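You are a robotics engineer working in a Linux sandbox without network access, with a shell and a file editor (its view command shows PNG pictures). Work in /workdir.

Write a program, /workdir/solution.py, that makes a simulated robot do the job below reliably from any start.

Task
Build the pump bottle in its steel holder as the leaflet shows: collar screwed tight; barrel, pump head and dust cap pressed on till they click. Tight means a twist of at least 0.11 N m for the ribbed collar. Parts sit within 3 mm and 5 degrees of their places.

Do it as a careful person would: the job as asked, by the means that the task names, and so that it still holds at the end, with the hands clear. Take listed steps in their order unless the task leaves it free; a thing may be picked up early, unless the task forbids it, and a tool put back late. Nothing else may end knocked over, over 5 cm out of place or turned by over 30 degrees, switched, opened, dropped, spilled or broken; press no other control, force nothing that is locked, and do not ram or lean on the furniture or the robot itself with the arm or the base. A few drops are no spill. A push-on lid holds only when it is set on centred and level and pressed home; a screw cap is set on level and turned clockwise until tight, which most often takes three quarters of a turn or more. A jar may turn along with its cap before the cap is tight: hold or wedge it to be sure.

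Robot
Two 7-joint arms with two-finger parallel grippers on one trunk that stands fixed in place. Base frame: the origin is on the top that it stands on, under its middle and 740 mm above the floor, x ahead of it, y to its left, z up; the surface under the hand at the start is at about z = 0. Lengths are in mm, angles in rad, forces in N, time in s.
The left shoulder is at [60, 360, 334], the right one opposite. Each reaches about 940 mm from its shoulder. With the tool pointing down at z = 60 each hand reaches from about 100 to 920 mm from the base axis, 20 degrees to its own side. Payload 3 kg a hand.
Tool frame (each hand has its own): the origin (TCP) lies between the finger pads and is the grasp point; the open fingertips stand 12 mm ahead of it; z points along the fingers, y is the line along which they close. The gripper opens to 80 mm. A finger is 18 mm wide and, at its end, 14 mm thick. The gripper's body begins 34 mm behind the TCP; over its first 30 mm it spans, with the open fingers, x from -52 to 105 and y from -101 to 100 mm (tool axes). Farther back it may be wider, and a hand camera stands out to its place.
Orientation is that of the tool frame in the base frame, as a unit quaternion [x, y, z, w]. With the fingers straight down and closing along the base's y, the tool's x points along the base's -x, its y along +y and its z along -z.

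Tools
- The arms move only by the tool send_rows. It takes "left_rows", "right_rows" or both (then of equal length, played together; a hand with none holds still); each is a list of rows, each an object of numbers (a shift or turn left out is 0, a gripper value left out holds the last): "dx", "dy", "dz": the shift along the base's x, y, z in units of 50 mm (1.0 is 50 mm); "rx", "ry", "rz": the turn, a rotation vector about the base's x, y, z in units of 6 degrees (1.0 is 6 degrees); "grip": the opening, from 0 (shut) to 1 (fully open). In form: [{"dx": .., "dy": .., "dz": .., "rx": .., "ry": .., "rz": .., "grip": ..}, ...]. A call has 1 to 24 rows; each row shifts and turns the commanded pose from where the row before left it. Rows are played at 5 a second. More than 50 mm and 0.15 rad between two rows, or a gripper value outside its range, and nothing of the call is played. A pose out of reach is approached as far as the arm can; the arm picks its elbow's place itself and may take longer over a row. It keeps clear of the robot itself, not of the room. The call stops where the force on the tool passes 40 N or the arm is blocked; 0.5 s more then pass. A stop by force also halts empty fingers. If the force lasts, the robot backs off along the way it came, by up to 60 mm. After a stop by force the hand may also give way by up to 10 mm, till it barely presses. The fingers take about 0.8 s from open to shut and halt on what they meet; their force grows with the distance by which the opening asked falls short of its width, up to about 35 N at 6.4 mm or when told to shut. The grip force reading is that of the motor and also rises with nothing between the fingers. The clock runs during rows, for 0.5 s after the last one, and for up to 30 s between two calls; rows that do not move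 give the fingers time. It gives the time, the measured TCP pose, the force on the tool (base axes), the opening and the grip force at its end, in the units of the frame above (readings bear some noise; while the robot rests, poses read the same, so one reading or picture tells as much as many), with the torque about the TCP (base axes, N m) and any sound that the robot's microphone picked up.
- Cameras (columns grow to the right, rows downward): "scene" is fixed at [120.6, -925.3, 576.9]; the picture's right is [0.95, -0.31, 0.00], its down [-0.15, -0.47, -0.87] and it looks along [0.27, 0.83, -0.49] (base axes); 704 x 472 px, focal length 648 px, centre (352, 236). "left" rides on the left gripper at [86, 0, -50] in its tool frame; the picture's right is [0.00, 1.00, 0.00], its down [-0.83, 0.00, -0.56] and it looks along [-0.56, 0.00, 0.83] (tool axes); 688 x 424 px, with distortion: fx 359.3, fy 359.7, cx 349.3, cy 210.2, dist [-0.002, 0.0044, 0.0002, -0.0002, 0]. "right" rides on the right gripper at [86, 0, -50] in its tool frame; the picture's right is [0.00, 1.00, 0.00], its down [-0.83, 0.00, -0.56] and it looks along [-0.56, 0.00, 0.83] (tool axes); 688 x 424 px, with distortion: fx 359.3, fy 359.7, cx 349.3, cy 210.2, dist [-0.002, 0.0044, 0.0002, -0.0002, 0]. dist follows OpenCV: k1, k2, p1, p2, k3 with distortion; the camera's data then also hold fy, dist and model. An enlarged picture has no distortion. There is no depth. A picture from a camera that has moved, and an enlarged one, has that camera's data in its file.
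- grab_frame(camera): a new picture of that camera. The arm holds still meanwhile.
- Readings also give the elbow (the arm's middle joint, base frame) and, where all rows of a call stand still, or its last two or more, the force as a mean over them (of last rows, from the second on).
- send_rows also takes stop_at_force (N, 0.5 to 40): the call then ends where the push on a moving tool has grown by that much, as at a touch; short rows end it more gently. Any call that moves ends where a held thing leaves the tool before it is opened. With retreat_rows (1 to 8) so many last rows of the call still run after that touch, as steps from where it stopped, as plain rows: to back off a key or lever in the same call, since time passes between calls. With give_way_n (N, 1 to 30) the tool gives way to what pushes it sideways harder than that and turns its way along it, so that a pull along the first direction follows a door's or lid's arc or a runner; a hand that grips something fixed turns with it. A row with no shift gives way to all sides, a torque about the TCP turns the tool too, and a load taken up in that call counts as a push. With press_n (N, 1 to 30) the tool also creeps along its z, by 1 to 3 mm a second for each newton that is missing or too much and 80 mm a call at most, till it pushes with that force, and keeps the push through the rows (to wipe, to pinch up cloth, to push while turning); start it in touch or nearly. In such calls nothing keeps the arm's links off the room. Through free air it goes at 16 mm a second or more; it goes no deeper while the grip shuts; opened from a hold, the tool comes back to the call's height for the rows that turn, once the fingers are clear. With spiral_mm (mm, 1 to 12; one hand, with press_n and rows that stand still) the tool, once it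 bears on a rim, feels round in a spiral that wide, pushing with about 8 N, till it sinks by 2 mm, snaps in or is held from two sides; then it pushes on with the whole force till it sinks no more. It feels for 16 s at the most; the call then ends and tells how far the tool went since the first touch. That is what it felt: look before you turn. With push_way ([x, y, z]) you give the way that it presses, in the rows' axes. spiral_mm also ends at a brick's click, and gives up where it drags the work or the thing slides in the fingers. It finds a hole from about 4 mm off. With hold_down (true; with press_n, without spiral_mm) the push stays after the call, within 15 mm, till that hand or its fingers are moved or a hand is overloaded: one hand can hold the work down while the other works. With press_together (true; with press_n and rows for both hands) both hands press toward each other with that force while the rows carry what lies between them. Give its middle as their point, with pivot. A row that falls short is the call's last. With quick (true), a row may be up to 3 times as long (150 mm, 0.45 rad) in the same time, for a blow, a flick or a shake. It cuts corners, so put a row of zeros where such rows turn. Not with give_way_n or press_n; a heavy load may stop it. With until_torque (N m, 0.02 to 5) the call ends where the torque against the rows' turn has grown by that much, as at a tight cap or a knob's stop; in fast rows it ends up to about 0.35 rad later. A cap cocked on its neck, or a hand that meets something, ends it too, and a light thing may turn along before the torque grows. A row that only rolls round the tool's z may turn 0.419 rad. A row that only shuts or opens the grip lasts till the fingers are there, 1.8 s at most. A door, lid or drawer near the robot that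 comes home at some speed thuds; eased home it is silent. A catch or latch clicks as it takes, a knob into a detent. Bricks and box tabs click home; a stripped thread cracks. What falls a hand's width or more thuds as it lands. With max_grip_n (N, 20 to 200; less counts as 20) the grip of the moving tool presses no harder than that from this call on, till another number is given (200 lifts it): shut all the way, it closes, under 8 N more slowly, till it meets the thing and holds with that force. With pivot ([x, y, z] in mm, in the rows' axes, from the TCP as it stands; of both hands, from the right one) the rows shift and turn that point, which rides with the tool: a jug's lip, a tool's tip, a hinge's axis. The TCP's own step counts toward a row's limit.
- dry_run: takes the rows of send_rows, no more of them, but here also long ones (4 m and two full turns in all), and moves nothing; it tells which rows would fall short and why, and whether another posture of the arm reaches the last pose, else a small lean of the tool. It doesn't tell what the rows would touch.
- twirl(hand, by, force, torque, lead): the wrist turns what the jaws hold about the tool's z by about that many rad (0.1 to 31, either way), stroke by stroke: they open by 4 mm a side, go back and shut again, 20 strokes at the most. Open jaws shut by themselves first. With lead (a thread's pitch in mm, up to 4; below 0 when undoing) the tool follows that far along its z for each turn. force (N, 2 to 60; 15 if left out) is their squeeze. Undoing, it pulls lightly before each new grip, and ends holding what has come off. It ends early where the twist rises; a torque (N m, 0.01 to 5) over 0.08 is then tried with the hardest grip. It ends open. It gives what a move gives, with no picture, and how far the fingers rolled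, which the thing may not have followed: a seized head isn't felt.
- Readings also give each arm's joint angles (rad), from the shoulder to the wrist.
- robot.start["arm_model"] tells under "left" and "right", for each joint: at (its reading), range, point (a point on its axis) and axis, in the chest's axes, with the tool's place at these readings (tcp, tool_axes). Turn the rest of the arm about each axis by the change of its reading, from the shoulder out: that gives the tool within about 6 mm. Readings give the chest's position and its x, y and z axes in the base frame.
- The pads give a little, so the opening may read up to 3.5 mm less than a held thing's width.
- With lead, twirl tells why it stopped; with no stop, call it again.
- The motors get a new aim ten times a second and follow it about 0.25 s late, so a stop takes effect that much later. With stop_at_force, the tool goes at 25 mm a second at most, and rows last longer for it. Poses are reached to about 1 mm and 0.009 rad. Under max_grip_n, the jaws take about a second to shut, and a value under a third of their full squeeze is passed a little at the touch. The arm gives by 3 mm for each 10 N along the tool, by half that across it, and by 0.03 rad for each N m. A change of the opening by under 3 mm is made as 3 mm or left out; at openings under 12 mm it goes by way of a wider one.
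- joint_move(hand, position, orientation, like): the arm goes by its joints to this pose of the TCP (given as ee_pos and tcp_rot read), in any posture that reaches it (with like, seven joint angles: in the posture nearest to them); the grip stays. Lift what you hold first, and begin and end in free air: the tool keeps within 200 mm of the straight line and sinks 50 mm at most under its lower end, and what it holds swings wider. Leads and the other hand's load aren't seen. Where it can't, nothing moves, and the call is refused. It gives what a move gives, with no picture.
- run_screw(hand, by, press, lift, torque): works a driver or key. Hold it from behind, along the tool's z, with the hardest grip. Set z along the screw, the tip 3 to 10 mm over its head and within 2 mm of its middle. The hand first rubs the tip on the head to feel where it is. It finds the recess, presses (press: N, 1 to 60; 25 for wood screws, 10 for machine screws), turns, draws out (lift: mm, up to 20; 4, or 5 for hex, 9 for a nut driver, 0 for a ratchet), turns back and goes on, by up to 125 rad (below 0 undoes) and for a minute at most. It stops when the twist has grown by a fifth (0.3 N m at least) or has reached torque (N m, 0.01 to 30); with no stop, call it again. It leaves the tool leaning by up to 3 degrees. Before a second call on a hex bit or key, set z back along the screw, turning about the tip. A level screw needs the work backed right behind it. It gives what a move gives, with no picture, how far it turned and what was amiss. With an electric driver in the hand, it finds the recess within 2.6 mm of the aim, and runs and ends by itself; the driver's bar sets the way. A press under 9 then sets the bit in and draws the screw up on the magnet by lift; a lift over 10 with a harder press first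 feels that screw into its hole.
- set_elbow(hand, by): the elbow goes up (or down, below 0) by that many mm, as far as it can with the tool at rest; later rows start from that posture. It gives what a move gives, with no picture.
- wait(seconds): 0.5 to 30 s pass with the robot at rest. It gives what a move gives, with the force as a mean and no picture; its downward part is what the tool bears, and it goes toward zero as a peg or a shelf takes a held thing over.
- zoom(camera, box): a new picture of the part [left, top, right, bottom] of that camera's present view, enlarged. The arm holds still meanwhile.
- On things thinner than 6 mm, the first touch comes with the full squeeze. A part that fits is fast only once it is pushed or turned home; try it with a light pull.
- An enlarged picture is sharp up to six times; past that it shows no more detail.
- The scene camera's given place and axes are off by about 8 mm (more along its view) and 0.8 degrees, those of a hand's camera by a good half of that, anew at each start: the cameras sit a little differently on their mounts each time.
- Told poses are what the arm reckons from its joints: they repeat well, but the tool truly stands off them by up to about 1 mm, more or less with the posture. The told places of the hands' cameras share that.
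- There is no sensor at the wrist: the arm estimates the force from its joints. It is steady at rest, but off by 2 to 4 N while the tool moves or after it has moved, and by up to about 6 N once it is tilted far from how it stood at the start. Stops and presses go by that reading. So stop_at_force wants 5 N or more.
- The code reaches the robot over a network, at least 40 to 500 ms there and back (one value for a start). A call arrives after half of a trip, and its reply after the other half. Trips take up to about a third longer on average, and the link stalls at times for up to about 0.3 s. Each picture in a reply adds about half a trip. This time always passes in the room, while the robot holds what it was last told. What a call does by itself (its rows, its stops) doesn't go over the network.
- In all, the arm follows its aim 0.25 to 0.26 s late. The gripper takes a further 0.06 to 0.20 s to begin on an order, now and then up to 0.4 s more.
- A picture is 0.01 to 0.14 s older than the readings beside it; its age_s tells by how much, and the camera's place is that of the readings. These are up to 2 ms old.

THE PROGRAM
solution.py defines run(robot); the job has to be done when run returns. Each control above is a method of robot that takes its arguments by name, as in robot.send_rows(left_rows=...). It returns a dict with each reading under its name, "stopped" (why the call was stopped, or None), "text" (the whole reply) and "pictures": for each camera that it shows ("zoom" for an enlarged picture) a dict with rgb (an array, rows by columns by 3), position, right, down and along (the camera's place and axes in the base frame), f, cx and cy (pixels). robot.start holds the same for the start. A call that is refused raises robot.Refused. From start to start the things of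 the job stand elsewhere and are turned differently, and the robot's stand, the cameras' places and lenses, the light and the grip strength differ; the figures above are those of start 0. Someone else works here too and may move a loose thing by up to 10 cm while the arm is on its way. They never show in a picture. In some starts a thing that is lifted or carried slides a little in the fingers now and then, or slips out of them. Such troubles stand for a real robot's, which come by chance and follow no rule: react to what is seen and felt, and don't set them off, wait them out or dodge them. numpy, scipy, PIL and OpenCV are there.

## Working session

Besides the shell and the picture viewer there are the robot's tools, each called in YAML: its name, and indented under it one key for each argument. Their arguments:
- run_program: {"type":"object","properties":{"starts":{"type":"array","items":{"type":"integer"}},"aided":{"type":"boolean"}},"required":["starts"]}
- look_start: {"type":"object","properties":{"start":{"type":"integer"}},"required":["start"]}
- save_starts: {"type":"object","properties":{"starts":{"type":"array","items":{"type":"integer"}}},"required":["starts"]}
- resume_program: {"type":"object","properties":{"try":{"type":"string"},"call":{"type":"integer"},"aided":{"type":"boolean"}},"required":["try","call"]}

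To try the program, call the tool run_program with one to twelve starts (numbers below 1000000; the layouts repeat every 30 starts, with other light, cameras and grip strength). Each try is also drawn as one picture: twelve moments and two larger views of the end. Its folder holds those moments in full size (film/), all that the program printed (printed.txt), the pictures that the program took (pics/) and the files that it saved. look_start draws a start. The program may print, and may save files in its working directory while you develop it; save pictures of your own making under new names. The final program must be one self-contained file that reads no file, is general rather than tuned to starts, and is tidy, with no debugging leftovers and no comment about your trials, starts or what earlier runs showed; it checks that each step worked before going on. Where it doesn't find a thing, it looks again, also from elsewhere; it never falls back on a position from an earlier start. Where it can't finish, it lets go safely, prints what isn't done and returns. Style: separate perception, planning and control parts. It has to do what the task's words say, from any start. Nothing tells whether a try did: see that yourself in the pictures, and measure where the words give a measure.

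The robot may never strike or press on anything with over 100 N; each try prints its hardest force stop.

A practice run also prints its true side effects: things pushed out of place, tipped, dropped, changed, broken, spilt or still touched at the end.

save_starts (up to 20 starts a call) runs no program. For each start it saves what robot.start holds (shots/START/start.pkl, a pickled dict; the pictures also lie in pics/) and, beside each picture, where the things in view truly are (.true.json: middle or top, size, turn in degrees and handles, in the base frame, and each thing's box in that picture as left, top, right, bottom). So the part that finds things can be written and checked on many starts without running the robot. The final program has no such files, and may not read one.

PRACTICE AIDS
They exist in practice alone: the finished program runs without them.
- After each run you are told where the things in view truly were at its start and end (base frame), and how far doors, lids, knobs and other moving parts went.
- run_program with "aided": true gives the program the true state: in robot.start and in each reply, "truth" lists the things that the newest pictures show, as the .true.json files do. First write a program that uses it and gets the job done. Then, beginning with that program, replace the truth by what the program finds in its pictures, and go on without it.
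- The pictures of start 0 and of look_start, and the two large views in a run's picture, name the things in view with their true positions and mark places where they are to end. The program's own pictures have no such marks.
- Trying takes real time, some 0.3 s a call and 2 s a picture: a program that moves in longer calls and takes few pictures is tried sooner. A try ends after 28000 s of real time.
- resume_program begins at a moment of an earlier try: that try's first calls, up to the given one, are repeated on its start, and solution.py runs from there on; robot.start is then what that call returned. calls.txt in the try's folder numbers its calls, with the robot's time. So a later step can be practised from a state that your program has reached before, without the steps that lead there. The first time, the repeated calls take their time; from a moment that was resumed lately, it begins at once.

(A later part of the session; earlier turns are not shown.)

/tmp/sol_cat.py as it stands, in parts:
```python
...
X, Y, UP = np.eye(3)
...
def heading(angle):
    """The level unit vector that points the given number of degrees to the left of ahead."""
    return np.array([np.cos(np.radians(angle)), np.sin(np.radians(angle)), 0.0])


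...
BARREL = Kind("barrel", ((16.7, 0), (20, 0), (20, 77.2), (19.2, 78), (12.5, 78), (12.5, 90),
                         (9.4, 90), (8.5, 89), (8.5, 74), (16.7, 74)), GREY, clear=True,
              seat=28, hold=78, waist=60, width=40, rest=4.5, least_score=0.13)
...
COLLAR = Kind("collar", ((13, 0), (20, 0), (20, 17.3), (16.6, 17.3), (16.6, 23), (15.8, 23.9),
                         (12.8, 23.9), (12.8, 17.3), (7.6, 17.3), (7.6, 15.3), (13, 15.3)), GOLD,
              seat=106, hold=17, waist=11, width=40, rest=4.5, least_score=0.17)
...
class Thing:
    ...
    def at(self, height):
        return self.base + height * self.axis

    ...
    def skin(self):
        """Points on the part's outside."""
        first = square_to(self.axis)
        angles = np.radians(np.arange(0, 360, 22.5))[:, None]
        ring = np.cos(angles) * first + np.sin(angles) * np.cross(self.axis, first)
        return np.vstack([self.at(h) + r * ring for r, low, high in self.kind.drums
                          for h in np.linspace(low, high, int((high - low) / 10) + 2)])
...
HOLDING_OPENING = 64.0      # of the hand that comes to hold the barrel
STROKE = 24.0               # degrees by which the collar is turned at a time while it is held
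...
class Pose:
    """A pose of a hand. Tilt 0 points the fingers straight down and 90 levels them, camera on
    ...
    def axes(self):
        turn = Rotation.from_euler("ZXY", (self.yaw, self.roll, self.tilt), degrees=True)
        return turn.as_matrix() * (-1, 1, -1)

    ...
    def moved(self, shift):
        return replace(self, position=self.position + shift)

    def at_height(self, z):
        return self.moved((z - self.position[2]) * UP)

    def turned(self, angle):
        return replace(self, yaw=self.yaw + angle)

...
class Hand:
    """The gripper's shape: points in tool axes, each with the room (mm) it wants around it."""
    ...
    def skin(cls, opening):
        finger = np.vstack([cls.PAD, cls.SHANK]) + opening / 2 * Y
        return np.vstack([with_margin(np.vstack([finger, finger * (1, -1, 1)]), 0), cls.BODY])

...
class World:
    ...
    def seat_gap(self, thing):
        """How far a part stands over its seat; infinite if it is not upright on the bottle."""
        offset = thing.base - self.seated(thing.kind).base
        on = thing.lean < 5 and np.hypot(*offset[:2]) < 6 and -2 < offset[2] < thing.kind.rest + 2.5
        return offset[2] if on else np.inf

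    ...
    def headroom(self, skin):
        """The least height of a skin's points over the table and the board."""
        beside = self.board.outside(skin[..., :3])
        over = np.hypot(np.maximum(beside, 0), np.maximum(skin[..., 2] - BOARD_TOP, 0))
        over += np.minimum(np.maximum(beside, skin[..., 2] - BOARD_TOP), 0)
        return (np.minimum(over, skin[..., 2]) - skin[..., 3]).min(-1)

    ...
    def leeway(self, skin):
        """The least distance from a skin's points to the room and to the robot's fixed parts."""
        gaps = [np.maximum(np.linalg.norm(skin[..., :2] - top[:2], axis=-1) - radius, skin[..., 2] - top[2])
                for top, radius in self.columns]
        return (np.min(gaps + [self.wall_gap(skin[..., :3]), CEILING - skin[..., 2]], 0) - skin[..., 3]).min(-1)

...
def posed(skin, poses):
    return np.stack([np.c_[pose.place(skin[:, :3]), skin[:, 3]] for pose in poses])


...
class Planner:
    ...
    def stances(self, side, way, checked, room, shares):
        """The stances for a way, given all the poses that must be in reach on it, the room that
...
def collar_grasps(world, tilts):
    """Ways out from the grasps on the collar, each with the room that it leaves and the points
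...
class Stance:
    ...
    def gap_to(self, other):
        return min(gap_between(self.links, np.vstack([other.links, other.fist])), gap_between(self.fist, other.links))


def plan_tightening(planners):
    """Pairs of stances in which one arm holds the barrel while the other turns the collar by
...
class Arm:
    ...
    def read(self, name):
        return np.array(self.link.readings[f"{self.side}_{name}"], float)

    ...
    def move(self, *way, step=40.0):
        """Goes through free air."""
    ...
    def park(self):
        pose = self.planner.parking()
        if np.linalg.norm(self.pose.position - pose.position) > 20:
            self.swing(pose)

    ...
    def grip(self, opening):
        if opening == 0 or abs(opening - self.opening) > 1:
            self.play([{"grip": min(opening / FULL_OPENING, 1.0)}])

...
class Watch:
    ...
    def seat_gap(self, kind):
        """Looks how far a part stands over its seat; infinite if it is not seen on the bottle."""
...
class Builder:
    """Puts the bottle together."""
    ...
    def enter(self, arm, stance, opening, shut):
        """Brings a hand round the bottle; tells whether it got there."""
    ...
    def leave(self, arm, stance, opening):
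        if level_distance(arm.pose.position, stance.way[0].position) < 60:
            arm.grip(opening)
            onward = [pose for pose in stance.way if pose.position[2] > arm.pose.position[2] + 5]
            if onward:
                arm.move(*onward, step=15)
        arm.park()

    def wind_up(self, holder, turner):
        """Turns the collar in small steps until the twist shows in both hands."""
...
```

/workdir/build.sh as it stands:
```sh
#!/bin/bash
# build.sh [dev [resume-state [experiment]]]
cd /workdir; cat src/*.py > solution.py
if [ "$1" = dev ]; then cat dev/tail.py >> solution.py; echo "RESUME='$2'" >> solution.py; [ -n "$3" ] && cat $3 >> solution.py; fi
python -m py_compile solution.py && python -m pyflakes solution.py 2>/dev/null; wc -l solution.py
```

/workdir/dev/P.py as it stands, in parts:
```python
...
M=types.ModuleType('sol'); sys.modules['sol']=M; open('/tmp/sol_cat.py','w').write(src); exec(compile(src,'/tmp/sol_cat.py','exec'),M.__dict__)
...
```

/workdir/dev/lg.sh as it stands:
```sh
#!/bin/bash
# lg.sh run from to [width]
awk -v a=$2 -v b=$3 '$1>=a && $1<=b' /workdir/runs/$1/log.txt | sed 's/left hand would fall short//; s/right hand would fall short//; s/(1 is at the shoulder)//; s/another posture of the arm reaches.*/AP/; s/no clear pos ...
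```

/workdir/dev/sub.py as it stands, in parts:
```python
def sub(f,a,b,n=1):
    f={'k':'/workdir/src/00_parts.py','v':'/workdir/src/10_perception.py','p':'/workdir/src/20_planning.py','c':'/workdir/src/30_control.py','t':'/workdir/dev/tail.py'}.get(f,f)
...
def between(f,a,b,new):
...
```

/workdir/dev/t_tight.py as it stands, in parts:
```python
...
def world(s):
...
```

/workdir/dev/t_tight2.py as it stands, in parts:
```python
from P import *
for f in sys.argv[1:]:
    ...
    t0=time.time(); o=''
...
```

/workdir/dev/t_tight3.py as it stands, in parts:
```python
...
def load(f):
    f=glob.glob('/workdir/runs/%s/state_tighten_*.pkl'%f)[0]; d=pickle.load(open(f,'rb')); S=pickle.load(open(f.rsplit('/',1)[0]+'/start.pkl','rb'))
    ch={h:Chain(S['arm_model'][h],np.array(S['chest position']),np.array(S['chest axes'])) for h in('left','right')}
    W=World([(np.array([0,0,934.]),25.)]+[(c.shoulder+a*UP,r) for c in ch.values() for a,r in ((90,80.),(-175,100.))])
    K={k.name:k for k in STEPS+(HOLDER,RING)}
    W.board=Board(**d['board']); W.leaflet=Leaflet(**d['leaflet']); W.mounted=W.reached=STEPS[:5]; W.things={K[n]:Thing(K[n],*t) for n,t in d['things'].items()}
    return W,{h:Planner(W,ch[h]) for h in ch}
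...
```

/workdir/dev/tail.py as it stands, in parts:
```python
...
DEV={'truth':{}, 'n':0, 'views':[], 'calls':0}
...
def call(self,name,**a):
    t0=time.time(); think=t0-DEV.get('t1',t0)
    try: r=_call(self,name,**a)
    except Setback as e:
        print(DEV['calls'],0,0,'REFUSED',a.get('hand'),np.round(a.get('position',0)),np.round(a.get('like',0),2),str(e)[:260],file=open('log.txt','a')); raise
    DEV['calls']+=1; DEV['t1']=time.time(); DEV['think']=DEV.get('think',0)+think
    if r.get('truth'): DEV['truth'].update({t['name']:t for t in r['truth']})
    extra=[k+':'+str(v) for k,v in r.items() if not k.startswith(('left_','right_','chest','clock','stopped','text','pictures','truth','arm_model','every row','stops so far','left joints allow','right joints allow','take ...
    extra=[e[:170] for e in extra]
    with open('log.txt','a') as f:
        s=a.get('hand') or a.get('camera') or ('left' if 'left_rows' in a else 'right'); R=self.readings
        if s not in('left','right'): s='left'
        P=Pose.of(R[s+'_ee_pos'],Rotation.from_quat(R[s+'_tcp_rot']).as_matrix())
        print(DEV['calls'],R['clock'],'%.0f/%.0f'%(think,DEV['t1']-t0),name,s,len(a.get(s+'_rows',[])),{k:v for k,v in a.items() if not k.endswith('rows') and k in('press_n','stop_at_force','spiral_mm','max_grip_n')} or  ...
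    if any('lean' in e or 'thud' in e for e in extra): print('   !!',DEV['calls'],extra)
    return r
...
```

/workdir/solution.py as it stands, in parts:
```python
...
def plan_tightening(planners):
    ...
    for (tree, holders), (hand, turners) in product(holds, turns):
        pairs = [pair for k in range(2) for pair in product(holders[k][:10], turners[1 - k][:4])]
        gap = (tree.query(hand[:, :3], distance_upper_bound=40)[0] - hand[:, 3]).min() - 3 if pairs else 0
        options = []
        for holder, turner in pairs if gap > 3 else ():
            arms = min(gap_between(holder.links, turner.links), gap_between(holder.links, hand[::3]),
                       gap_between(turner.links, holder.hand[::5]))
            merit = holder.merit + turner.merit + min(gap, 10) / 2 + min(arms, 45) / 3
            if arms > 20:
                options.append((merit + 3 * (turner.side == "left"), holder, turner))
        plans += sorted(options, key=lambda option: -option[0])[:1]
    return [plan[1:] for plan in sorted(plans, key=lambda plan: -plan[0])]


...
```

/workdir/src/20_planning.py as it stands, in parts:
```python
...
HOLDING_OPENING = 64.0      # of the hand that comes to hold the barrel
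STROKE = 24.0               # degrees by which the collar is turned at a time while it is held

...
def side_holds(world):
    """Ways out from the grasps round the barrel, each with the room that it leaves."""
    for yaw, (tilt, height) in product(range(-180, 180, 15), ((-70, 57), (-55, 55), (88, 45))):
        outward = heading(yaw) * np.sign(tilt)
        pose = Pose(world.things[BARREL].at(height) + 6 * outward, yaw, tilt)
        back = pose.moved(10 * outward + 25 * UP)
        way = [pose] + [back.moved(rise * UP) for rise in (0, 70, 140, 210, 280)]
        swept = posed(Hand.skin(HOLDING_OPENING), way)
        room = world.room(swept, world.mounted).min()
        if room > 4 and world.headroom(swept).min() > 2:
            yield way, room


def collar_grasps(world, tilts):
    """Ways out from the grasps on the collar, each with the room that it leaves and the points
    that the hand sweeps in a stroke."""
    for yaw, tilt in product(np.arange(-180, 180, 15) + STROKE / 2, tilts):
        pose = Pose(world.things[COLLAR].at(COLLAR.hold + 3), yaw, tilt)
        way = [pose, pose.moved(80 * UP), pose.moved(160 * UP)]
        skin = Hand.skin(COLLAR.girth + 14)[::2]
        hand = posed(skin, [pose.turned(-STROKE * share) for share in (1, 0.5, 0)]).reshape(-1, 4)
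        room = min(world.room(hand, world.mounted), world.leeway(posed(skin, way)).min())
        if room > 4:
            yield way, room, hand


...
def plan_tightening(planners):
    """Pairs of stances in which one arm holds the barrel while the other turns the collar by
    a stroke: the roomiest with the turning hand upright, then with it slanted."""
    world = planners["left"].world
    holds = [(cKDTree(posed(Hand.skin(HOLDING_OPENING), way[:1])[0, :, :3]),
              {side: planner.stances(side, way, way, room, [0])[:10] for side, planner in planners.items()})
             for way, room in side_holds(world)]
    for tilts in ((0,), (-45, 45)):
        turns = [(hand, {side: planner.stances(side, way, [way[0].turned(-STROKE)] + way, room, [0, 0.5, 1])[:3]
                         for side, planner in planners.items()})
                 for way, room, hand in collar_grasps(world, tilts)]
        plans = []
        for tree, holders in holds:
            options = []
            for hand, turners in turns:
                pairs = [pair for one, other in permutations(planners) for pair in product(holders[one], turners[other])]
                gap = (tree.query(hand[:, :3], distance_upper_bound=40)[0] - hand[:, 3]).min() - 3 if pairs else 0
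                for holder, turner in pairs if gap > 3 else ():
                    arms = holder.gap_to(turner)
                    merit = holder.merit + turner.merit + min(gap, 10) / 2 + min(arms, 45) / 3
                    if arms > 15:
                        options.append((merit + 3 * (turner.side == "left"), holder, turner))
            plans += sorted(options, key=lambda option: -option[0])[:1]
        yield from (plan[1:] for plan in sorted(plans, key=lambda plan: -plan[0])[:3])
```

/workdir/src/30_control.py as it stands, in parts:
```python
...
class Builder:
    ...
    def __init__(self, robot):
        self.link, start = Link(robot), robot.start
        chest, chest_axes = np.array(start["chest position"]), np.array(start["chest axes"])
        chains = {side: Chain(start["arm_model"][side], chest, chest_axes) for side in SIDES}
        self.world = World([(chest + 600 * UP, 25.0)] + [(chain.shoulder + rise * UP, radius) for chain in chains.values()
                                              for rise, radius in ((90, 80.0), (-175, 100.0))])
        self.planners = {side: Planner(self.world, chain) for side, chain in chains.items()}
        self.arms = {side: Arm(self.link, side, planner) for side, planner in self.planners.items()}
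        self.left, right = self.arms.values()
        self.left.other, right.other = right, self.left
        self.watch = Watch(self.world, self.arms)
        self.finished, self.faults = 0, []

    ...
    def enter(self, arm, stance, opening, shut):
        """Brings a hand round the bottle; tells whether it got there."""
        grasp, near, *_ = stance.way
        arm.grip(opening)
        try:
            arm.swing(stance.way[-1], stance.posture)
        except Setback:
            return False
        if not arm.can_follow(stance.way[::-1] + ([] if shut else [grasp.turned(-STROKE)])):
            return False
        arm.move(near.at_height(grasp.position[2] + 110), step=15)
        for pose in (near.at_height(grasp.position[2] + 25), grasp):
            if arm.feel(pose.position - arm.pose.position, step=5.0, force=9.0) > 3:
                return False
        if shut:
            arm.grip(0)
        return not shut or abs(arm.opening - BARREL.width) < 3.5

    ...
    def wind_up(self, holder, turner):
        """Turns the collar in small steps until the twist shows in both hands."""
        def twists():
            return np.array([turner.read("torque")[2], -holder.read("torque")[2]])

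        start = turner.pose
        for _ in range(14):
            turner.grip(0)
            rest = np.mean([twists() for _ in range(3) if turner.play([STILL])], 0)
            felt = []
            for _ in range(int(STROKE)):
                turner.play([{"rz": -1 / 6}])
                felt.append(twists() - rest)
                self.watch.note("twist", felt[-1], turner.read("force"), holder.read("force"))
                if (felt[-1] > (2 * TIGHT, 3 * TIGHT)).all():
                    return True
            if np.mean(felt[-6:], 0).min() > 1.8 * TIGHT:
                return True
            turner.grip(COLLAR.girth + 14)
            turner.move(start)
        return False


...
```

```bash
cd /workdir/dev && cat > t_tight4.py <<'E'
from t_tight3 import *
M.STROKE=STROKE=10.
W,PL=load(sys.argv[1])
def side_holds(world):
    for yaw,(tilt,height) in product(range(-180,180,15),((-70,57),(88,45),(88,30),(70,28),(55,24),(40,24))):
        outward=heading(yaw)*np.sign(tilt)
        pose=Pose(world.things[BARREL].at(height)+6*outward,yaw,tilt)
        back=pose.moved(10*outward+25*UP)
        way=[pose]+[back.moved(rise*UP) for rise in (0,70,140,210,280)]
        swept=posed(Hand.skin(64),way)
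        room=min(world.room(swept,world.mounted).min(),world.room(posed(Hand.BODY,way)).min()+3)
        if room>4 and world.headroom(swept).min()>2: yield way,room
holds=[(way,cKDTree(posed(Hand.skin(64),way[:1])[0,:,:3]),{s:p.stances(s,way,way,room,[0])[:6] for s,p in PL.items()}) for way,room in side_holds(W)]
print('holds',' '.join('%d/%d/%d:%s'%(w[0].yaw,w[0].tilt,w[0].position[2],''.join(s[0] for s in st if st[s])) for w,_,st in holds if any(st.values())))
turns=[(way,hand,{s:p.stances(s,way,[way[0].turned(-STROKE)]+way,room,[0,.5,1])[:3] for s,p in PL.items()}) for way,room,hand in collar_grasps(W,eval(sys.argv[2]))]
R=[]
for hw,tree,H in holds:
    for tw,hand,T in turns:
        gap=(tree.query(hand[:,:3],distance_upper_bound=40)[0]-hand[:,3]).min()-3 if any(H.values()) else -9
        for a,b in permutations(PL):
            o=[(h.gap_to(t),h.merit,t.merit) for h in H[a] for t in T[b]] if gap>0 else []
            if o: g=max(o); R.append((min(g[0]/3,gap,g[1],g[2]),'%s %d/%d/%d : %d/%d gap %d arms %d m %d %d'%((a,hw[0].yaw,hw[0].tilt,hw[0].position[2],tw[0].yaw,tw[0].tilt,gap)+g)))
for r in sorted(R)[::-1][:12]: print(r[1])
E
python t_tight4.py 037_start16 '(-65,-45,-25,0,25,45,65)' > /tmp/a & python t_tight4.py 038_start6 '(-65,-45,-25,0,25,45,65)'; wait; cat /tmp/a
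```

```text
holds -45/70/64:lr 45/70/64:lr 60/70/64:lr 75/88/81:lr 75/88/66:lr 75/70/64:lr 90/88/81:lr 90/88/66:lr 90/70/64:lr 105/88/81:r 105/88/66:r 105/70/64:r
left 90/88/66 : -40/65 gap 12 arms 109 m 17 25
left 90/88/66 : 140/-65 gap 12 arms 109 m 17 23
left 90/88/81 : 140/-65 gap 18 arms 113 m 12 23
left 90/88/81 : 140/-45 gap 15 arms 102 m 12 19
left 90/88/81 : -40/65 gap 16 arms 110 m 12 25
left 90/88/81 : -40/45 gap 17 arms 102 m 12 19
left 90/88/81 : -25/65 gap 12 arms 101 m 12 32
left 75/88/81 : -40/65 gap 12 arms 106 m 16 25
right -45/70/64 : 140/25 gap 14 arms 36 m 17 30
left 90/88/66 : 140/-45 gap 12 arms 104 m 17 19
left 90/88/66 : -40/45 gap 12 arms 104 m 17 19
left 75/88/81 : 140/-65 gap 11 arms 108 m 16 23
holds -180/-70/93:lr -165/-70/93:lr -150/-70/93:lr -135/-70/93:lr -120/-70/93:lr -105/-70/93:lr -90/-70/93:r -75/-70/93:r -15/70/64:lr 0/70/64:lr 15/70/64:lr 30/70/64:lr 45/70/64:lr 60/88/81:lr 60/70/64:lr 75/88/81:lr 75/70/64:lr 90/88/81:r 90/88/66:r 90/70/64:r 105/70/64:r 165/-70/93:lr
left -15/70/64 : -70/-65 gap 0 arms 24 m 25 23
right 105/70/64 : 170/-65 gap 0 arms -9 m 10 25
right 165/-70/93 : -160/0 gap 0 arms -10 m 27 26
right -165/-70/93 : -130/0 gap 0 arms -13 m 25 34
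right -180/-70/93 : -145/0 gap 0 arms -17 m 25 27
right -165/-70/93 : -145/0 gap 6 arms -19 m 25 34
right -150/-70/93 : -130/0 gap 6 arms -25 m 21 34
right -150/-70/93 : -115/0 gap 0 arms -27 m 21 34
right -180/-70/93 : -160/0 gap 6 arms -27 m 25 26
right -150/-70/93 : -145/0 gap 11 arms -29 m 21 34
right -165/-70/93 : -160/0 gap 11 arms -30 m 25 33
right -135/-70/93 : -145/0 gap 6 arms -34 m 16 34
```

```bash
cd /workdir/dev && sed -i 's/(-175,100.)/(-274,100.)/' t_tight3.py t_tight2.py t_tight.py && sed -i 's/,(88,30),(70,28),(55,24),(40,24))/,(70,28))/' t_tight4.py && python t_tight4.py 037_start16 '(-65,-45,-25,25,45,65)'; ls ../shots/16/pics; python - <<'E'
import cv2
a=cv2.imread('/workdir/runs/037_start16/film.png'); print(a.shape); cv2.imwrite('/tmp/m.png',cv2.resize(a[600:,:640],None,fx=1.5,fy=1.5))
E
```

```text
holds -180/-70/93:lr -165/-70/93:lr -150/-70/93:lr -135/-70/93:lr -120/-70/93:lr -105/-70/93:lr -90/-70/93:r -75/-70/93:r -30/70/64:lr -15/70/64:lr 0/70/64:lr 15/70/64:lr 30/70/64:lr 45/70/64:lr 60/88/81:lr 60/70/64:lr 75/88/81:lr 75/70/64:lr 90/88/81:r 90/70/64:r 105/70/64:r 150/-70/93:lr 165/-70/93:lr
right -30/70/64 : 125/45 gap 5 arms 18 m 13 29
right -30/70/64 : -55/-45 gap 5 arms 18 m 13 2
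left 75/88/81 : 155/-65 gap 1 arms 88 m 18 13
left 75/88/81 : -25/65 gap 1 arms 88 m 18 12
left -30/70/64 : -70/-65 gap 1 arms 5 m 7 23
right -30/70/64 : -70/-45 gap 1 arms 31 m 13 12
right 150/-70/93 : 125/45 gap 0 arms 6 m 20 27
right 150/-70/93 : -55/-45 gap 0 arms 7 m 20 2
left -15/70/64 : -70/-65 gap 0 arms 24 m 25 23
right -15/70/64 : -55/-45 gap 1 arms 1 m 27 13
left -30/70/64 : 110/65 gap 1 arms -4 m 7 26
left -30/70/64 : -70/-45 gap 1 arms -8 m 7 5
000_left.json
000_left.png
000_left.true.json
000_right.json
000_right.png
000_right.true.json
000_scene.json
000_scene.png
000_scene.true.json
(1000, 1280, 3)
```

View /tmp/m.png

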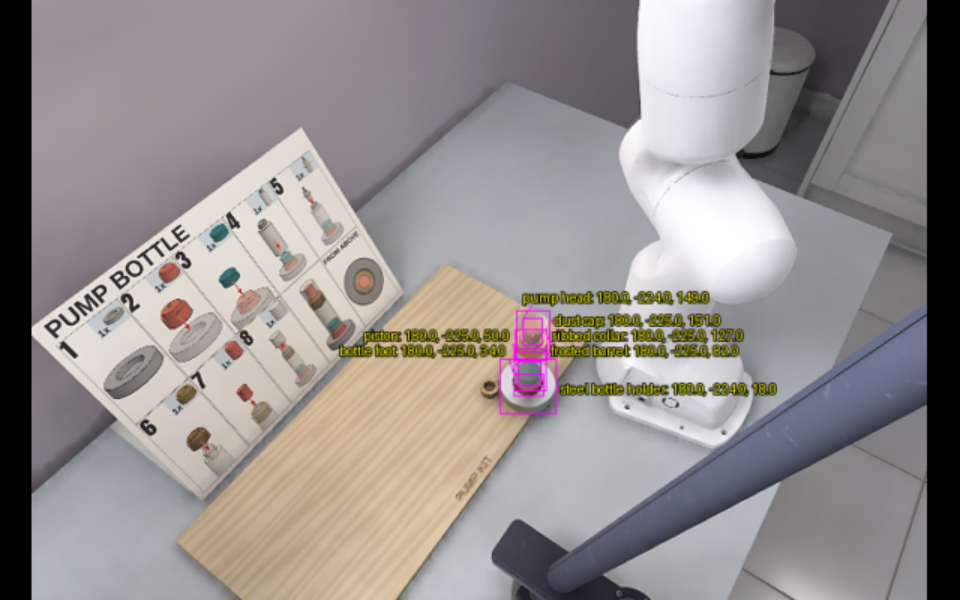

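```bash
cd /workdir && python - <<'E'
exec(open('dev/sub.py').read())
sub('p','STROKE = 24.0 ','STROKE = 10.0 ')
sub('p','((-70, 57), (-55, 55), (88, 45))','((-70, 57), (88, 45), (70, 28))')
sub('p','''        room = world.room(swept, world.mounted).min()
        if room > 4 and''','''        room = min(world.room(swept, world.mounted).min(), world.room(posed(Hand.BODY, way)).min() + 3)
        if room > 4 and''')
sub('p','for tilts in ((0,), (-45, 45)):','for tilts, least in (((0,), 6), ((-65, -45, 45, 65), 3)):')
sub('p','''.min() - 3 if pairs else 0
                for holder, turner in pairs if gap > 3 else ():''','''.min() if pairs else 0
                for holder, turner in pairs if gap > least else ():''')
sub('p','min(gap, 10) / 2 + min(arms, 45) / 3','min(gap, 13) + min(arms, 45) / 3')
sub('c','for rise, radius in ((90, 80.0), (-175, 100.0))','for rise, radius in ((90, 80.0), (-274, 100.0))')
sub('c','''        for _ in range(14):
            turner.grip(0)''','''        for _ in range(30):
            turner.grip(0)''')
E
cd dev; (python t_tight2.py 038_start6 037_start16 037_start20 037_start27 037_start9 & python t_tight2.py 038_start11 038_start21 037_start17 037_start14 037_start1; wait)
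```

```text
038_start6 [ 217. -158.]  r-45/70:125/45 m28,26 g39 (9s) l75/88:-40/65 m26,27 g95 (9s) l90/88:-25/65 m17,34 g95 (9s)
038_start11 [ 284. -245.]  r120/-70:-55/0 m29,34 g18 (5s) r135/-70:-40/0 m27,34 g18 (5s) r-60/-70:140/0 m14,34 g44 (5s) l135/70:-25/45 m30,34 g56 (13s) r-60/70:-85/-45 m31,33 g44 (13s) r120/88:5/65 m27,33 g42 (13s)
037_start16 [ 180. -224.]  r150/-70:125/45 m10,29 g44 (8s) l-15/70:-70/-65 m25,25 g21 (8s) r-30/70:125/45 m13,29 g18 (8s)
038_start21 [ 234. -118.]  r150/-70:-25/0 m25,34 g48 (6s) r165/-70:-10/0 m24,34 g42 (6s) r-180/-70:5/0 m17,34 g47 (6s) r165/-70:-175/45 m31,33 g37 (14s) r-180/-70:-175/45 m29,33 g31 (14s) r-30/70:-175/45 m31,33 g36 (14s)
037_start20 [ 233. -207.]  r135/-70:140/0 m10,34 g20 (6s) r-180/-70:-160/0 m4,34 g18 (6s) r120/70:-10/65 m31,34 g50 (13s) l75/88:-40/65 m26,30 g99 (13s) r135/-70:140/45 m28,33 g20 (13s)
037_start17 [ 231. -192.]  r165/-70:5/0 m24,30 g16 (5s) r-180/-70:5/0 m17,30 g15 (5s) r-165/-70:5/0 m17,30 g16 (5s) l75/88:-40/65 m27,31 g97 (13s) l75/70:140/-65 m30,31 g58 (13s) l90/88:-25/65 m18,34 g97 (13s)
037_start27 [ 347. -278.]  r90/-70:-85/0 m24,34 g47 (5s) r-60/-70:125/0 m15,34 g76 (5s) r-75/-70:110/0 m12,33 g61 (5s) r-75/70:125/45 m28,33 g45 (13s) l150/70:140/-45 m29,34 g46 (13s) r-60/70:140/45 m29,33 g38 (13s)
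037_start14 [189. -81.]  r150/-70:-25/0 m27,34 g47 (5s) r135/-70:-40/0 m29,34 g39 (5s) l-135/-70:50/0 m31,17 g46 (5s) l90/88:-25/65 m14,34 g91 (12s) r-30/70:125/45 m31,16 g50 (12s) r-150/70:-160/-45 m10,34 g104 (12s)
037_start9 [ 327. -227.]  r-60/-70:125/0 m15,34 g65 (5s) r-45/-70:140/0 m15,34 g76 (5s) l-135/-70:50/0 m31,22 g41 (5s) r120/88:-175/-65 m28,34 g46 (15s) l165/70:-175/-45 m30,34 g46 (15s) l150/70:155/-65 m29,34 g60 (15s)
037_start1 [ 281. -228.]  r120/-70:-40/0 m28,34 g18 (5s) r105/-70:-70/0 m25,34 g19 (5s) r-60/-70:140/0 m16,34 g43 (5s) l135/70:155/-45 m30,34 g68 (11s) r-60/70:95/45 m31,33 g44 (11s) l150/70:-10/45 m29,34 g47 (11s)
```

```bash
cd /workdir && cat > dev/x_all.py <<'E'

def build(self):
    for hold,turn in list(plan_tightening(self.planners)):
        holder,turner=self.arms[hold.side],self.arms[turn.side]
        print('-- plan',DEV['calls'],hold.side,hold.way[0],turn.way[0])
        turner.park()
        try:
            a=self.enter(holder,hold,HOLDING_OPENING,shut=True); b=a and self.enter(turner,turn,COLLAR.girth+14,shut=False); c=b and self.wind_up(holder,turner)
            print('-- result',DEV['calls'],a,b,c)
        except Setback as e: print('Setback',e)
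        finally:
            self.leave(turner,turn,COLLAR.girth+14); self.leave(holder,hold,HOLDING_OPENING)
        print(self.watch.seat_gap(COLLAR),[(DEV['truth'][k]['centre'],DEV['truth'][k]['yaw']) for k in ('steel bottle holder','ribbed collar','frosted barrel')])
Builder.build=build
E
./build.sh dev /workdir/runs/037_start16/state_tighten_347.pkl dev/x_all.py
```

```text
2209 solution.py
```

resume_program:
  try: "037_start16"
  call: 347
  aided: true

```text
start 16: the program ran to its end; ended at 613 s after 100 calls; force stops 0; side effects: none; picture: runs/040_start16/film.png
truly, at the start (base frame, mm): steel bottle holder middle [180.0, -223.0, 18.0], turned 170.0 degrees; bottle foot middle [275.0, -169.0, 24.0], turned -65.0 degrees; piston middle [157.0, -60.0, 16.0], turned -42.0 degrees; pump middle [222.0, -144.0, 32.0], turned -74.0 degrees; frosted barrel middle [341.0, -132.0, 29.0], turned 176.0 degrees; ribbed collar middle [264.0, -241.0, 21.0], turned -104.0 degrees; pump head middle [402.0, -15.0, 22.0], turned -55.0 degrees; dust cap middle [356.0, -269.0, 27.0], turned -52.0 degrees; pump bottle leaflet middle [534.0, -53.0, 133.0], turned -89.0 degrees; pump kit board middle [287.0, -70.0, 12.0], turned -90.0 degrees
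truly, at the end (base frame, mm): steel bottle holder middle [180.0, -224.0, 18.0], turned 170.0 degrees; bottle foot middle [180.0, -223.0, 34.0], turned -146.0 degrees; piston middle [180.0, -224.0, 50.0], turned 113.0 degrees; pump middle [180.0, -223.0, 130.0], turned 175.0 degrees; frosted barrel middle [180.0, -223.0, 82.0], turned -91.0 degrees; ribbed collar middle [180.0, -223.0, 127.0], turned -6.0 degrees; pump head middle [402.0, -15.0, 22.0], turned -55.0 degrees; pump kit board middle [287.0, -70.0, 12.0], turned -90.0 degrees; pump bottle leaflet middle [534.0, -53.0, 133.0], turned -89.0 degrees
end call 439 clock 613.3 real 189 think 6 rss 166
```

```bash
cd /workdir && cat $(ls -dt runs/* | head -1)/out.txt; ./build.sh dev /workdir/runs/038_start6/state_tighten_397.pkl dev/x_all.py
```

```text
-- plan 347 right Pose(position=array([ 184.73, -226.81,   93.75]), yaw=150, tilt=-70, roll=0.0) Pose(position=array([ 179.53, -223.81,  135.18]), yaw=np.float64(125.0), tilt=45, roll=0.0)
-- result 366 True False False
   #0 381 examine collar [ 179.54 -223.65  115.01] d [ 0.    0.16 -1.49] l0.0 s0.42 x0.57 err [-0.46  0.35 -0.04]
0.0052765001868664285 [([180.0, -224.0, 18.0], 170.0), ([180.0, -224.0, 127.0], -6.0), ([180.0, -224.0, 82.0], -91.0)]
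-- plan 381 left Pose(position=array([ 185.33, -225.36,   64.75]), yaw=-15, tilt=70, roll=0.0) Pose(position=array([ 179.53, -223.81,  135.18]), yaw=np.float64(-70.0), tilt=-65, roll=0.0)
-- result 393 True False False
   #1 403 examine collar [ 179.7  -223.15  115.29] d [ 0.17  0.5  -1.21] l0.0 s0.42 x0.58 err [-0.3  -0.15  0.24]
0.2939909849522735 [([180.0, -224.0, 18.0], 170.0), ([180.0, -223.0, 127.0], -6.0), ([180.0, -223.0, 82.0], -92.0)]
-- plan 403 right Pose(position=array([ 184.73, -226.81,   64.75]), yaw=-30, tilt=70, roll=0.0) Pose(position=array([ 179.53, -223.81,  135.18]), yaw=np.float64(125.0), tilt=45, roll=0.0)
-- result 425 True False False
   #2 439 examine collar [ 179.65 -223.18  115.11] d [-0.05 -0.03 -1.39] l0.0 s0.44 x0.57 err [-0.35 -0.18  0.06]
0.10797054845394882 [([180.0, -224.0, 18.0], 170.0), ([180.0, -223.0, 127.0], -6.0), ([180.0, -223.0, 82.0], -91.0)]
end call 439 clock 613.3 real 189 think 6 rss 166
2209 solution.py
```

resume_program:
  try: "038_start6"
  call: 397
  aided: true

```text
start 6: the program ran to its end; ended at 770 s after 139 calls; force stops 0; side effects: none; picture: runs/041_start6/film.png
truly, at the start (base frame, mm): steel bottle holder middle [216.0, -156.0, 18.0], turned -46.0 degrees; bottle foot middle [181.0, -40.0, 24.0], turned 28.0 degrees; piston middle [171.0, 149.0, 16.0], turned -53.0 degrees; pump middle [207.0, -308.0, 32.0], turned -175.0 degrees; frosted barrel middle [311.0, -21.0, 29.0], turned -163.0 degrees; ribbed collar middle [281.0, -299.0, 21.0], turned -167.0 degrees; pump head middle [352.0, -119.0, 22.0], turned -126.0 degrees; dust cap middle [380.0, -310.0, 27.0], turned -21.0 degrees; pump bottle leaflet middle [529.0, -120.0, 133.0], turned -90.0 degrees; pump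 kit board middle [287.0, -120.0, 12.0], turned -90.0 degrees
truly, at the end (base frame, mm): steel bottle holder middle [217.0, -157.0, 18.0], turned -46.0 degrees; bottle foot middle [217.0, -157.0, 34.0], turned -57.0 degrees; piston middle [217.0, -157.0, 50.0], turned -138.0 degrees; pump middle [216.0, -156.0, 130.0], turned 98.0 degrees; frosted barrel middle [217.0, -157.0, 82.0], turned -35.0 degrees; ribbed collar middle [217.0, -157.0, 127.0], turned -72.0 degrees; pump head middle [352.0, -119.0, 22.0], turned -126.0 degrees; dust cap middle [380.0, -310.0, 27.0], turned -21.0 degrees; pump kit board middle [287.0, -120.0, 12.0], turned -90.0 degrees; pump bottle leaflet middle [529.0, -120.0, 133.0], turned -90.0 degrees
end call 536 clock 769.5 real 418 think 4 rss 168
```

```bash
cd /workdir && cat $(ls -dt runs/* | head -1)/out.txt
```

```text
-- plan 397 left Pose(position=array([ 218.47, -152.02,   81.22]), yaw=75, tilt=88, roll=0.0) Pose(position=array([ 216.92, -157.82,  135.08]), yaw=np.float64(-40.0), tilt=65, roll=0.0)
    422 twist [0.18 0.18] [1.4 2.  0.4] [-3.8 -0.3 -0.1]
    423 twist [0.57 0.33] [1.3 5.  0.6] [-3.6 -0.9  0.2]
    424 twist [0.53 0.4 ] [1.7 2.9 0.5] [-3.9 -1.3  0.1]
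-- result 424 True True True
   #0 443 examine collar [ 216.59 -157.87  114.9 ] d [-0.33 -0.05 -1.6 ] l0.0 s0.40 x0.65 err [-0.41  0.13 -0.15]
-0.09782415823410417 [([217.0, -157.0, 18.0], -46.0), ([217.0, -158.0, 127.0], -73.0), ([217.0, -157.0, 82.0], -36.0)]
-- plan 443 right Pose(position=array([ 221.16, -162.06,   64.22]), yaw=-45, tilt=70, roll=0.0) Pose(position=array([ 216.92, -157.82,  135.08]), yaw=np.float64(125.0), tilt=45, roll=0.0)
    470 twist [0.21 0.25] [-0.6  0.8  0.4] [ 0.3  1.  -0.5]
    471 twist [0.43 0.54] [-1.3 -0.1  0.1] [0.  1.4 0.4]
-- result 471 True True True
   #1 490 examine collar [ 217.04 -157.83  114.61] d [ 0.45  0.04 -1.89] l0.0 s0.38 x0.65 err [ 0.04 -0.83 -0.44]
-0.3891387396382555 [([217.0, -157.0, 18.0], -46.0), ([217.0, -157.0, 127.0], -72.0), ([217.0, -157.0, 82.0], -36.0)]
-- plan 490 left Pose(position=array([ 216.92, -151.82,   81.22]), yaw=90, tilt=88, roll=0.0) Pose(position=array([ 216.92, -157.82,  135.08]), yaw=np.float64(-25.0), tilt=65, roll=0.0)
    515 twist [0.29 0.21] [2.9 1.  0.8] [-4.3 -0.7  0.8]
    516 twist [0.65 0.56] [ 2.9  1.9 -0.8] [-3.2 -1.7  1.2]
-- result 516 True True True
   #2 536 examine collar [ 216.54 -156.99  114.76] d [-0.51  0.84 -1.74] l0.0 s0.41 x0.65 err [-0.46  0.01 -0.29]
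-0.23835538638739706 [([217.0, -157.0, 18.0], -46.0), ([217.0, -157.0, 127.0], -72.0), ([217.0, -157.0, 82.0], -35.0)]
end call 536 clock 769.5 real 418 think 4 rss 168
```

```bash
cd /workdir && dev/lg.sh 040_start16 360 368 260; dev/lg.sh 040_start16 389 395 260;  dev/lg.sh 040_start16 418 427 260
```

```text
360   sr right 6 {'F': 9.0} [ 184.4 -227.2 94.3] 149.9 -70.1 0.1 [-0.3, 1.2, 0.9] 64.1 q0.6,0.3,-0.4,2.8,0.8,1.4,-3.1
361   sr right 1 [ 184.9 -227.1 93.9] 149.9 -69.9 -0.2 [-0.8, -1.0, 0.5] 38.9 q0.6,0.3,-0.4,2.8,0.8,1.4,-3.2
362   joint_move left 0 [456.1 237. 324.2] -73.0 9.4 21.6 [1.6, -1.7, -3.2] 54.5 q0.3,-0.5,0.1,2.6,-0.4,0.8,-0.6
363   joint_move left 0 [337.5 72.1 223.6] -160.3 27.4 13.5 [0.3, -0.5, -1.2] 54.5 q0.6,-0.4,0.2,2.9,-0.9,0.4,-1.1
363   REFUSED left [ 180. -224. 295.] [ 1.41 0.03 -0.1 2.3 -1.34 0.25 -1.55] joint_move was refused: it found no way there; nothing moved
364   joint_move left 0 [330. -77.6 365.2] 155.4 51.3 9.0 [-0.8, -0.9, -2.0] 54.5 q0.9,-0.3,0.1,2.5,-1.3,0.3,-1.3
364   REFUSED left [ 180. -224. 295.] [ 1.41 0.03 -0.1 2.3 -1.34 0.25 -1.55] joint_move was refused: it found no way there; nothing moved
365   joint_move left 0 [318.1 -99.5 401.6] 149.1 51.6 19.2 [0.0, -0.8, -1.5] 54.5 q0.9,-0.3,0.0,2.5,-1.3,0.1,-1.3
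365   REFUSED left [ 180. -224. 295.] [ 1.41 0.03 -0.1 2.3 -1.34 0.25 -1.55] joint_move was refused: it found no way there; nothing moved
366   joint_move left 0 [ 226.3 -138.7 303. ] 147.7 42.5 14.0 [-0.8, 0.3, -2.0] 54.5 q1.3,-0.2,-0.1,2.5,-1.4,0.3,-1.2
366   REFUSED left [ 180. -224. 295.] [ 1.41 0.03 -0.1 2.3 -1.34 0.25 -1.55] joint_move was refused: it found no way there; nothing moved
367   joint_move left 0 [317.4 126.9 125.4] -129.2 30.8 3.4 [-0.7, -0.4, -3.3] 54.5 q0.8,-0.1,0.1,2.8,-0.9,0.7,-0.6
368   joint_move left 0 [434.3 245.7 269.1] -59.1 16.4 16.0 [2.3, -1.9, -0.3] 54.5 q0.4,-0.3,0.0,2.6,-0.4,1.0,-0.3
389   sr left 13 [ 194.6 -228. 174.3] -14.9 70.3 -0.2 [1.5, 1.0, -2.0] 64.4 q0.6,1.1,0.7,1.3,0.3,1.7,0.9
390   sr left 17 {'F': 9.0} [ 194.9 -227.6 88.7] -14.9 70.3 -0.2 [0.8, 0.1, 1.0] 64.4 q0.6,1.2,0.7,1.3,0.3,1.7,0.9
391   sr left 6 {'F': 9.0} [ 185.5 -225.3 65.6] -14.9 70.2 -0.2 [-0.8, -0.2, -1.5] 64.4 q0.6,1.2,0.7,1.3,0.3,1.6,0.8
392   sr left 1 [ 185.5 -225.4 65.7] -14.9 70.2 -0.2 [-0.8, -0.1, -1.4] 38.9 q0.6,1.2,0.7,1.3,0.3,1.6,0.8
393   sr right 1 [-215.5 -753.3 420. ] -124.8 -0.1 0.2 [0.1, -0.5, 1.4] 53.9 q-2.2,-0.3,0.0,2.1,0.0,1.3,-0.0
394   sr left 1 [ 185.5 -225.4 65.7] -14.9 70.2 -0.2 [-0.7, -0.1, -1.6] 63.8 q0.6,1.2,0.7,1.3,0.3,1.6,0.8
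395   sr left 22 [ 195. -227.8 369.6] -14.8 69.8 0.2 [0.8, -0.2, -1.2] 63.8 q0.5,0.8,0.9,1.3,0.5,1.9,1.1
418   sr right 6 {'F': 9.0} [ 184.8 -226.7 64.8] -30.0 70.0 0.0 [-1.6, -0.7, -0.7] 64.1 q0.5,0.4,-0.3,2.8,0.8,1.3,-0.1
419   sr right 1 [ 184.9 -226.7 64.8] -30.0 70.0 0.0 [-1.7, -0.6, -0.5] 38.9 q0.5,0.4,-0.3,2.8,0.8,1.3,-0.1
420   sr left 1 [430. 359.9 420.2] -0.0 0.0 0.0 [-0.5, 0.1, -2.3] 53.9 q0.0,-0.6,0.0,2.4,0.0,1.3,0.0
421   joint_move left 0 [455.6 236.8 323.9] -72.8 9.3 21.4 [1.5, -0.8, -0.6] 53.9 q0.3,-0.5,0.1,2.6,-0.4,0.8,-0.6
422   joint_move left 0 [336.7 72.1 223.4] -159.9 27.1 13.3 [-0.5, -1.9, 0.6] 53.9 q0.6,-0.4,0.2,2.9,-0.9,0.4,-1.1
422   REFUSED left [ 180. -224. 295.] [ 1.41 0.03 -0.1 2.3 -1.34 0.25 -1.55] joint_move was refused: it found no way there; nothing moved
423   joint_move left 0 [ 380.5 -104.4 351.9] 160.4 47.3 10.5 [1.0, 0.2, -1.3] 53.9 q1.1,-0.2,-0.1,2.4,-1.3,0.4,-1.4
423   REFUSED left [ 180. -224. 295.] [ 1.41 0.03 -0.1 2.3 -1.34 0.25 -1.55] joint_move was refused: it found no way there; nothing moved
424   joint_move left 0 [336.1 -90. 403.9] 151.8 49.0 23.7 [-0.2, -0.4, -1.7] 53.9 q1.1,-0.3,-0.2,2.5,-1.2,0.1,-1.4
424   REFUSED left [ 180. -224. 295.] [ 1.41 0.03 -0.1 2.3 -1.34 0.25 -1.55] joint_move was refused: it found no way there; nothing moved
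425   joint_move left 0 [ 234.8 -136.5 302.5] 149.5 40.6 14.9 [0.7, 0.7, -0.1] 53.9 q1.4,-0.2,-0.2,2.5,-1.3,0.3,-1.2
425   REFUSED left [ 180. -224. 295.] [ 1.41 0.03 -0.1 2.3 -1.34 0.25 -1.55] joint_move was refused: it found no way there; nothing moved
426   joint_move left 0 [488.2 135.9 378.6] -94.5 10.4 29.2 [1.1, -1.2, -0.6] 53.9 q0.7,-0.4,-0.1,2.5,-0.6,0.8,-0.6
427   joint_move left 0 [429.7 359.8 420. ] -0.1 -0.1 -0.2 [1.1, -2.3, -0.9] 53.9 q0.0,-0.6,-0.0,2.4,0.0,1.3,-0.0
```

```bash
cd /workdir && python - <<'E'
exec(open('dev/sub.py').read())
sub('p','''        way = [pose, pose.moved(80 * UP), pose.moved(160 * UP)]
''','''        way = [pose.moved(rise * UP - back * pose.axes[:, 2]) for back, rise in ((0, 0), (25, 0), (80, 0), (140, 20))]
''')
sub('p','world.leeway(posed(skin, way)).min())','world.room(posed(skin, way), world.mounted).min())')
sub('c','''        grasp, near, *_ = stance.way
        arm.grip(opening)''','''        grasp, near, *far = stance.way
        arm.grip(opening)''')
sub('c','''        arm.move(near.at_height(grasp.position[2] + 110), step=15)
        for pose in (near.at_height(grasp.position[2] + 25), grasp):''','''        arm.move(*far[::-1], step=15)
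        for pose in (near, grasp):''')
E
./build.sh dev /workdir/runs/037_start16/state_tighten_347.pkl dev/x_all.py; cd dev; (python t_tight2.py 038_start6 037_start16 & python t_tight2.py 037_start20  037_start17; wait)
```

```text
2209 solution.py
038_start6 [ 217. -158.]  l75/88:140/-65 m26,28 g105 (9s) r-45/70:-100/-65 m29,27 g46 (9s) l75/70:140/-65 m30,28 g83 (9s)
037_start20 [ 233. -207.]  r135/-70:140/0 m10,34 g20 (6s) r-180/-70:-160/0 m4,34 g18 (6s) r120/70:-25/45 m31,32 g43 (13s) l75/88:-40/65 m26,30 g106 (13s) r-45/70:-100/-65 m31,32 g46 (13s)
037_start16 [ 180. -224.]  r105/70:170/-65 m10,34 g50 (8s) l75/88:-25/65 m23,21 g82 (8s)
037_start17 [ 231. -192.]  r165/-70:5/0 m24,31 g16 (5s) r-180/-70:5/0 m17,31 g15 (5s) r-165/-70:5/0 m17,31 g16 (5s) l75/88:-40/65 m27,31 g106 (13s) r120/70:-25/45 m22,34 g63 (13s) l75/70:140/-65 m30,31 g85 (13s)
```

resume_program:
  try: "037_start16"
  call: 347
  aided: true

```text
start 16: the program ran to its end; ended at 609 s after 96 calls; force stops 0; side effects: none; picture: runs/042_start16/film.png
truly, at the start (base frame, mm): steel bottle holder middle [180.0, -223.0, 18.0], turned 170.0 degrees; bottle foot middle [275.0, -169.0, 24.0], turned -65.0 degrees; piston middle [157.0, -60.0, 16.0], turned -42.0 degrees; pump middle [222.0, -144.0, 32.0], turned -74.0 degrees; frosted barrel middle [341.0, -132.0, 29.0], turned 176.0 degrees; ribbed collar middle [264.0, -241.0, 21.0], turned -104.0 degrees; pump head middle [402.0, -15.0, 22.0], turned -55.0 degrees; dust cap middle [356.0, -269.0, 27.0], turned -52.0 degrees; pump bottle leaflet middle [534.0, -53.0, 133.0], turned -89.0 degrees; pump kit board middle [287.0, -70.0, 12.0], turned -90.0 degrees
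truly, at the end (base frame, mm): steel bottle holder middle [180.0, -224.0, 18.0], turned 170.0 degrees; bottle foot middle [180.0, -223.0, 34.0], turned -148.0 degrees; piston middle [180.0, -224.0, 50.0], turned 111.0 degrees; pump middle [179.0, -223.0, 130.0], turned 173.0 degrees; frosted barrel middle [180.0, -223.0, 82.0], turned -93.0 degrees; ribbed collar middle [180.0, -223.0, 127.0], turned -7.0 degrees; pump head middle [402.0, -15.0, 22.0], turned -55.0 degrees; dust cap middle [356.0, -269.0, 27.0], turned -52.0 degrees; pump kit board middle [287.0, -70.0, 12.0], turned -90.0 degrees; pump bottle leaflet middle [534.0, -53.0, 133.0], turned -89.0 degrees
end call 443 clock 608.7 real 263 think 2 rss 167
```

```bash
cd /workdir && R=$(ls -dt runs/* | head -1); cat $R/out.txt; grep -c REFUSED $R/log.txt
```

```text
-- plan 347 right Pose(position=array([ 177.98, -218.01,   64.75]), yaw=105, tilt=70, roll=0.0) Pose(position=array([ 179.53, -223.81,  135.18]), yaw=np.float64(170.0), tilt=-65, roll=0.0)
    376 twist [0.46 0.37] [ 0.8 -0.1 -0.6] [0.6 0.4 1.7]
-- result 376 True True True
   #0 398 examine collar [ 179.61 -223.76  115.06] d [ 0.07  0.04 -1.44] l0.0 s0.42 x0.58 err [-0.39  0.24  0.01]
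0.05836136133349612 [([180.0, -224.0, 18.0], 170.0), ([180.0, -224.0, 127.0], -7.0), ([180.0, -224.0, 82.0], -92.0)]
-- plan 398 left Pose(position=array([ 181.09, -218.01,   81.75]), yaw=75, tilt=88, roll=0.0) Pose(position=array([ 179.53, -223.81,  135.18]), yaw=np.float64(-25.0), tilt=65, roll=0.0)
    423 twist [-0.08  0.11] [ 0.6 -2.7  1.4] [0.  0.6 0.6]
    424 twist [0.35 0.32] [ 0.3 -2.   2. ] [-1.1  0.1  0.6]
    425 twist [0.43 0.55] [ 1.  -2.3  1. ] [ 1.1  0.8 -0.9]
-- result 425 True True True
   #1 443 examine collar [ 179.65 -223.4   115.1 ] d [ 0.04  0.37 -1.4 ] l0.0 s0.42 x0.57 err [-0.35 -0.4   0.05]
0.09849437938341055 [([180.0, -224.0, 18.0], 170.0), ([180.0, -223.0, 127.0], -7.0), ([180.0, -223.0, 82.0], -93.0)]
end call 443 clock 608.7 real 263 think 2 rss 167
0
```

```bash
cd /workdir && python - <<'E'
exec(open('dev/sub.py').read())
sub('p','if arms > 15:','if arms > 20:')
sub('t','''    if r.get('truth'): DEV['truth'].update({t['name']:t for t in r['truth']})
''','''    if r.get('truth'):
        DEV['truth'].update({t['name']:t for t in r['truth']})
        y=[(DEV['truth'][k]['yaw'] if k in DEV['truth'] else 0) for k in ('steel bottle holder','frosted barrel','ribbed collar')]+list(DEV['truth'].get('steel bottle holder',{}).get('centre',[0,0]))[:2]
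        if y!=DEV.get('y'): DEV['y']=y; print('   yaws',DEV['calls'],y)
''')
E
./build.sh dev
```

```text
2198 solution.py
```

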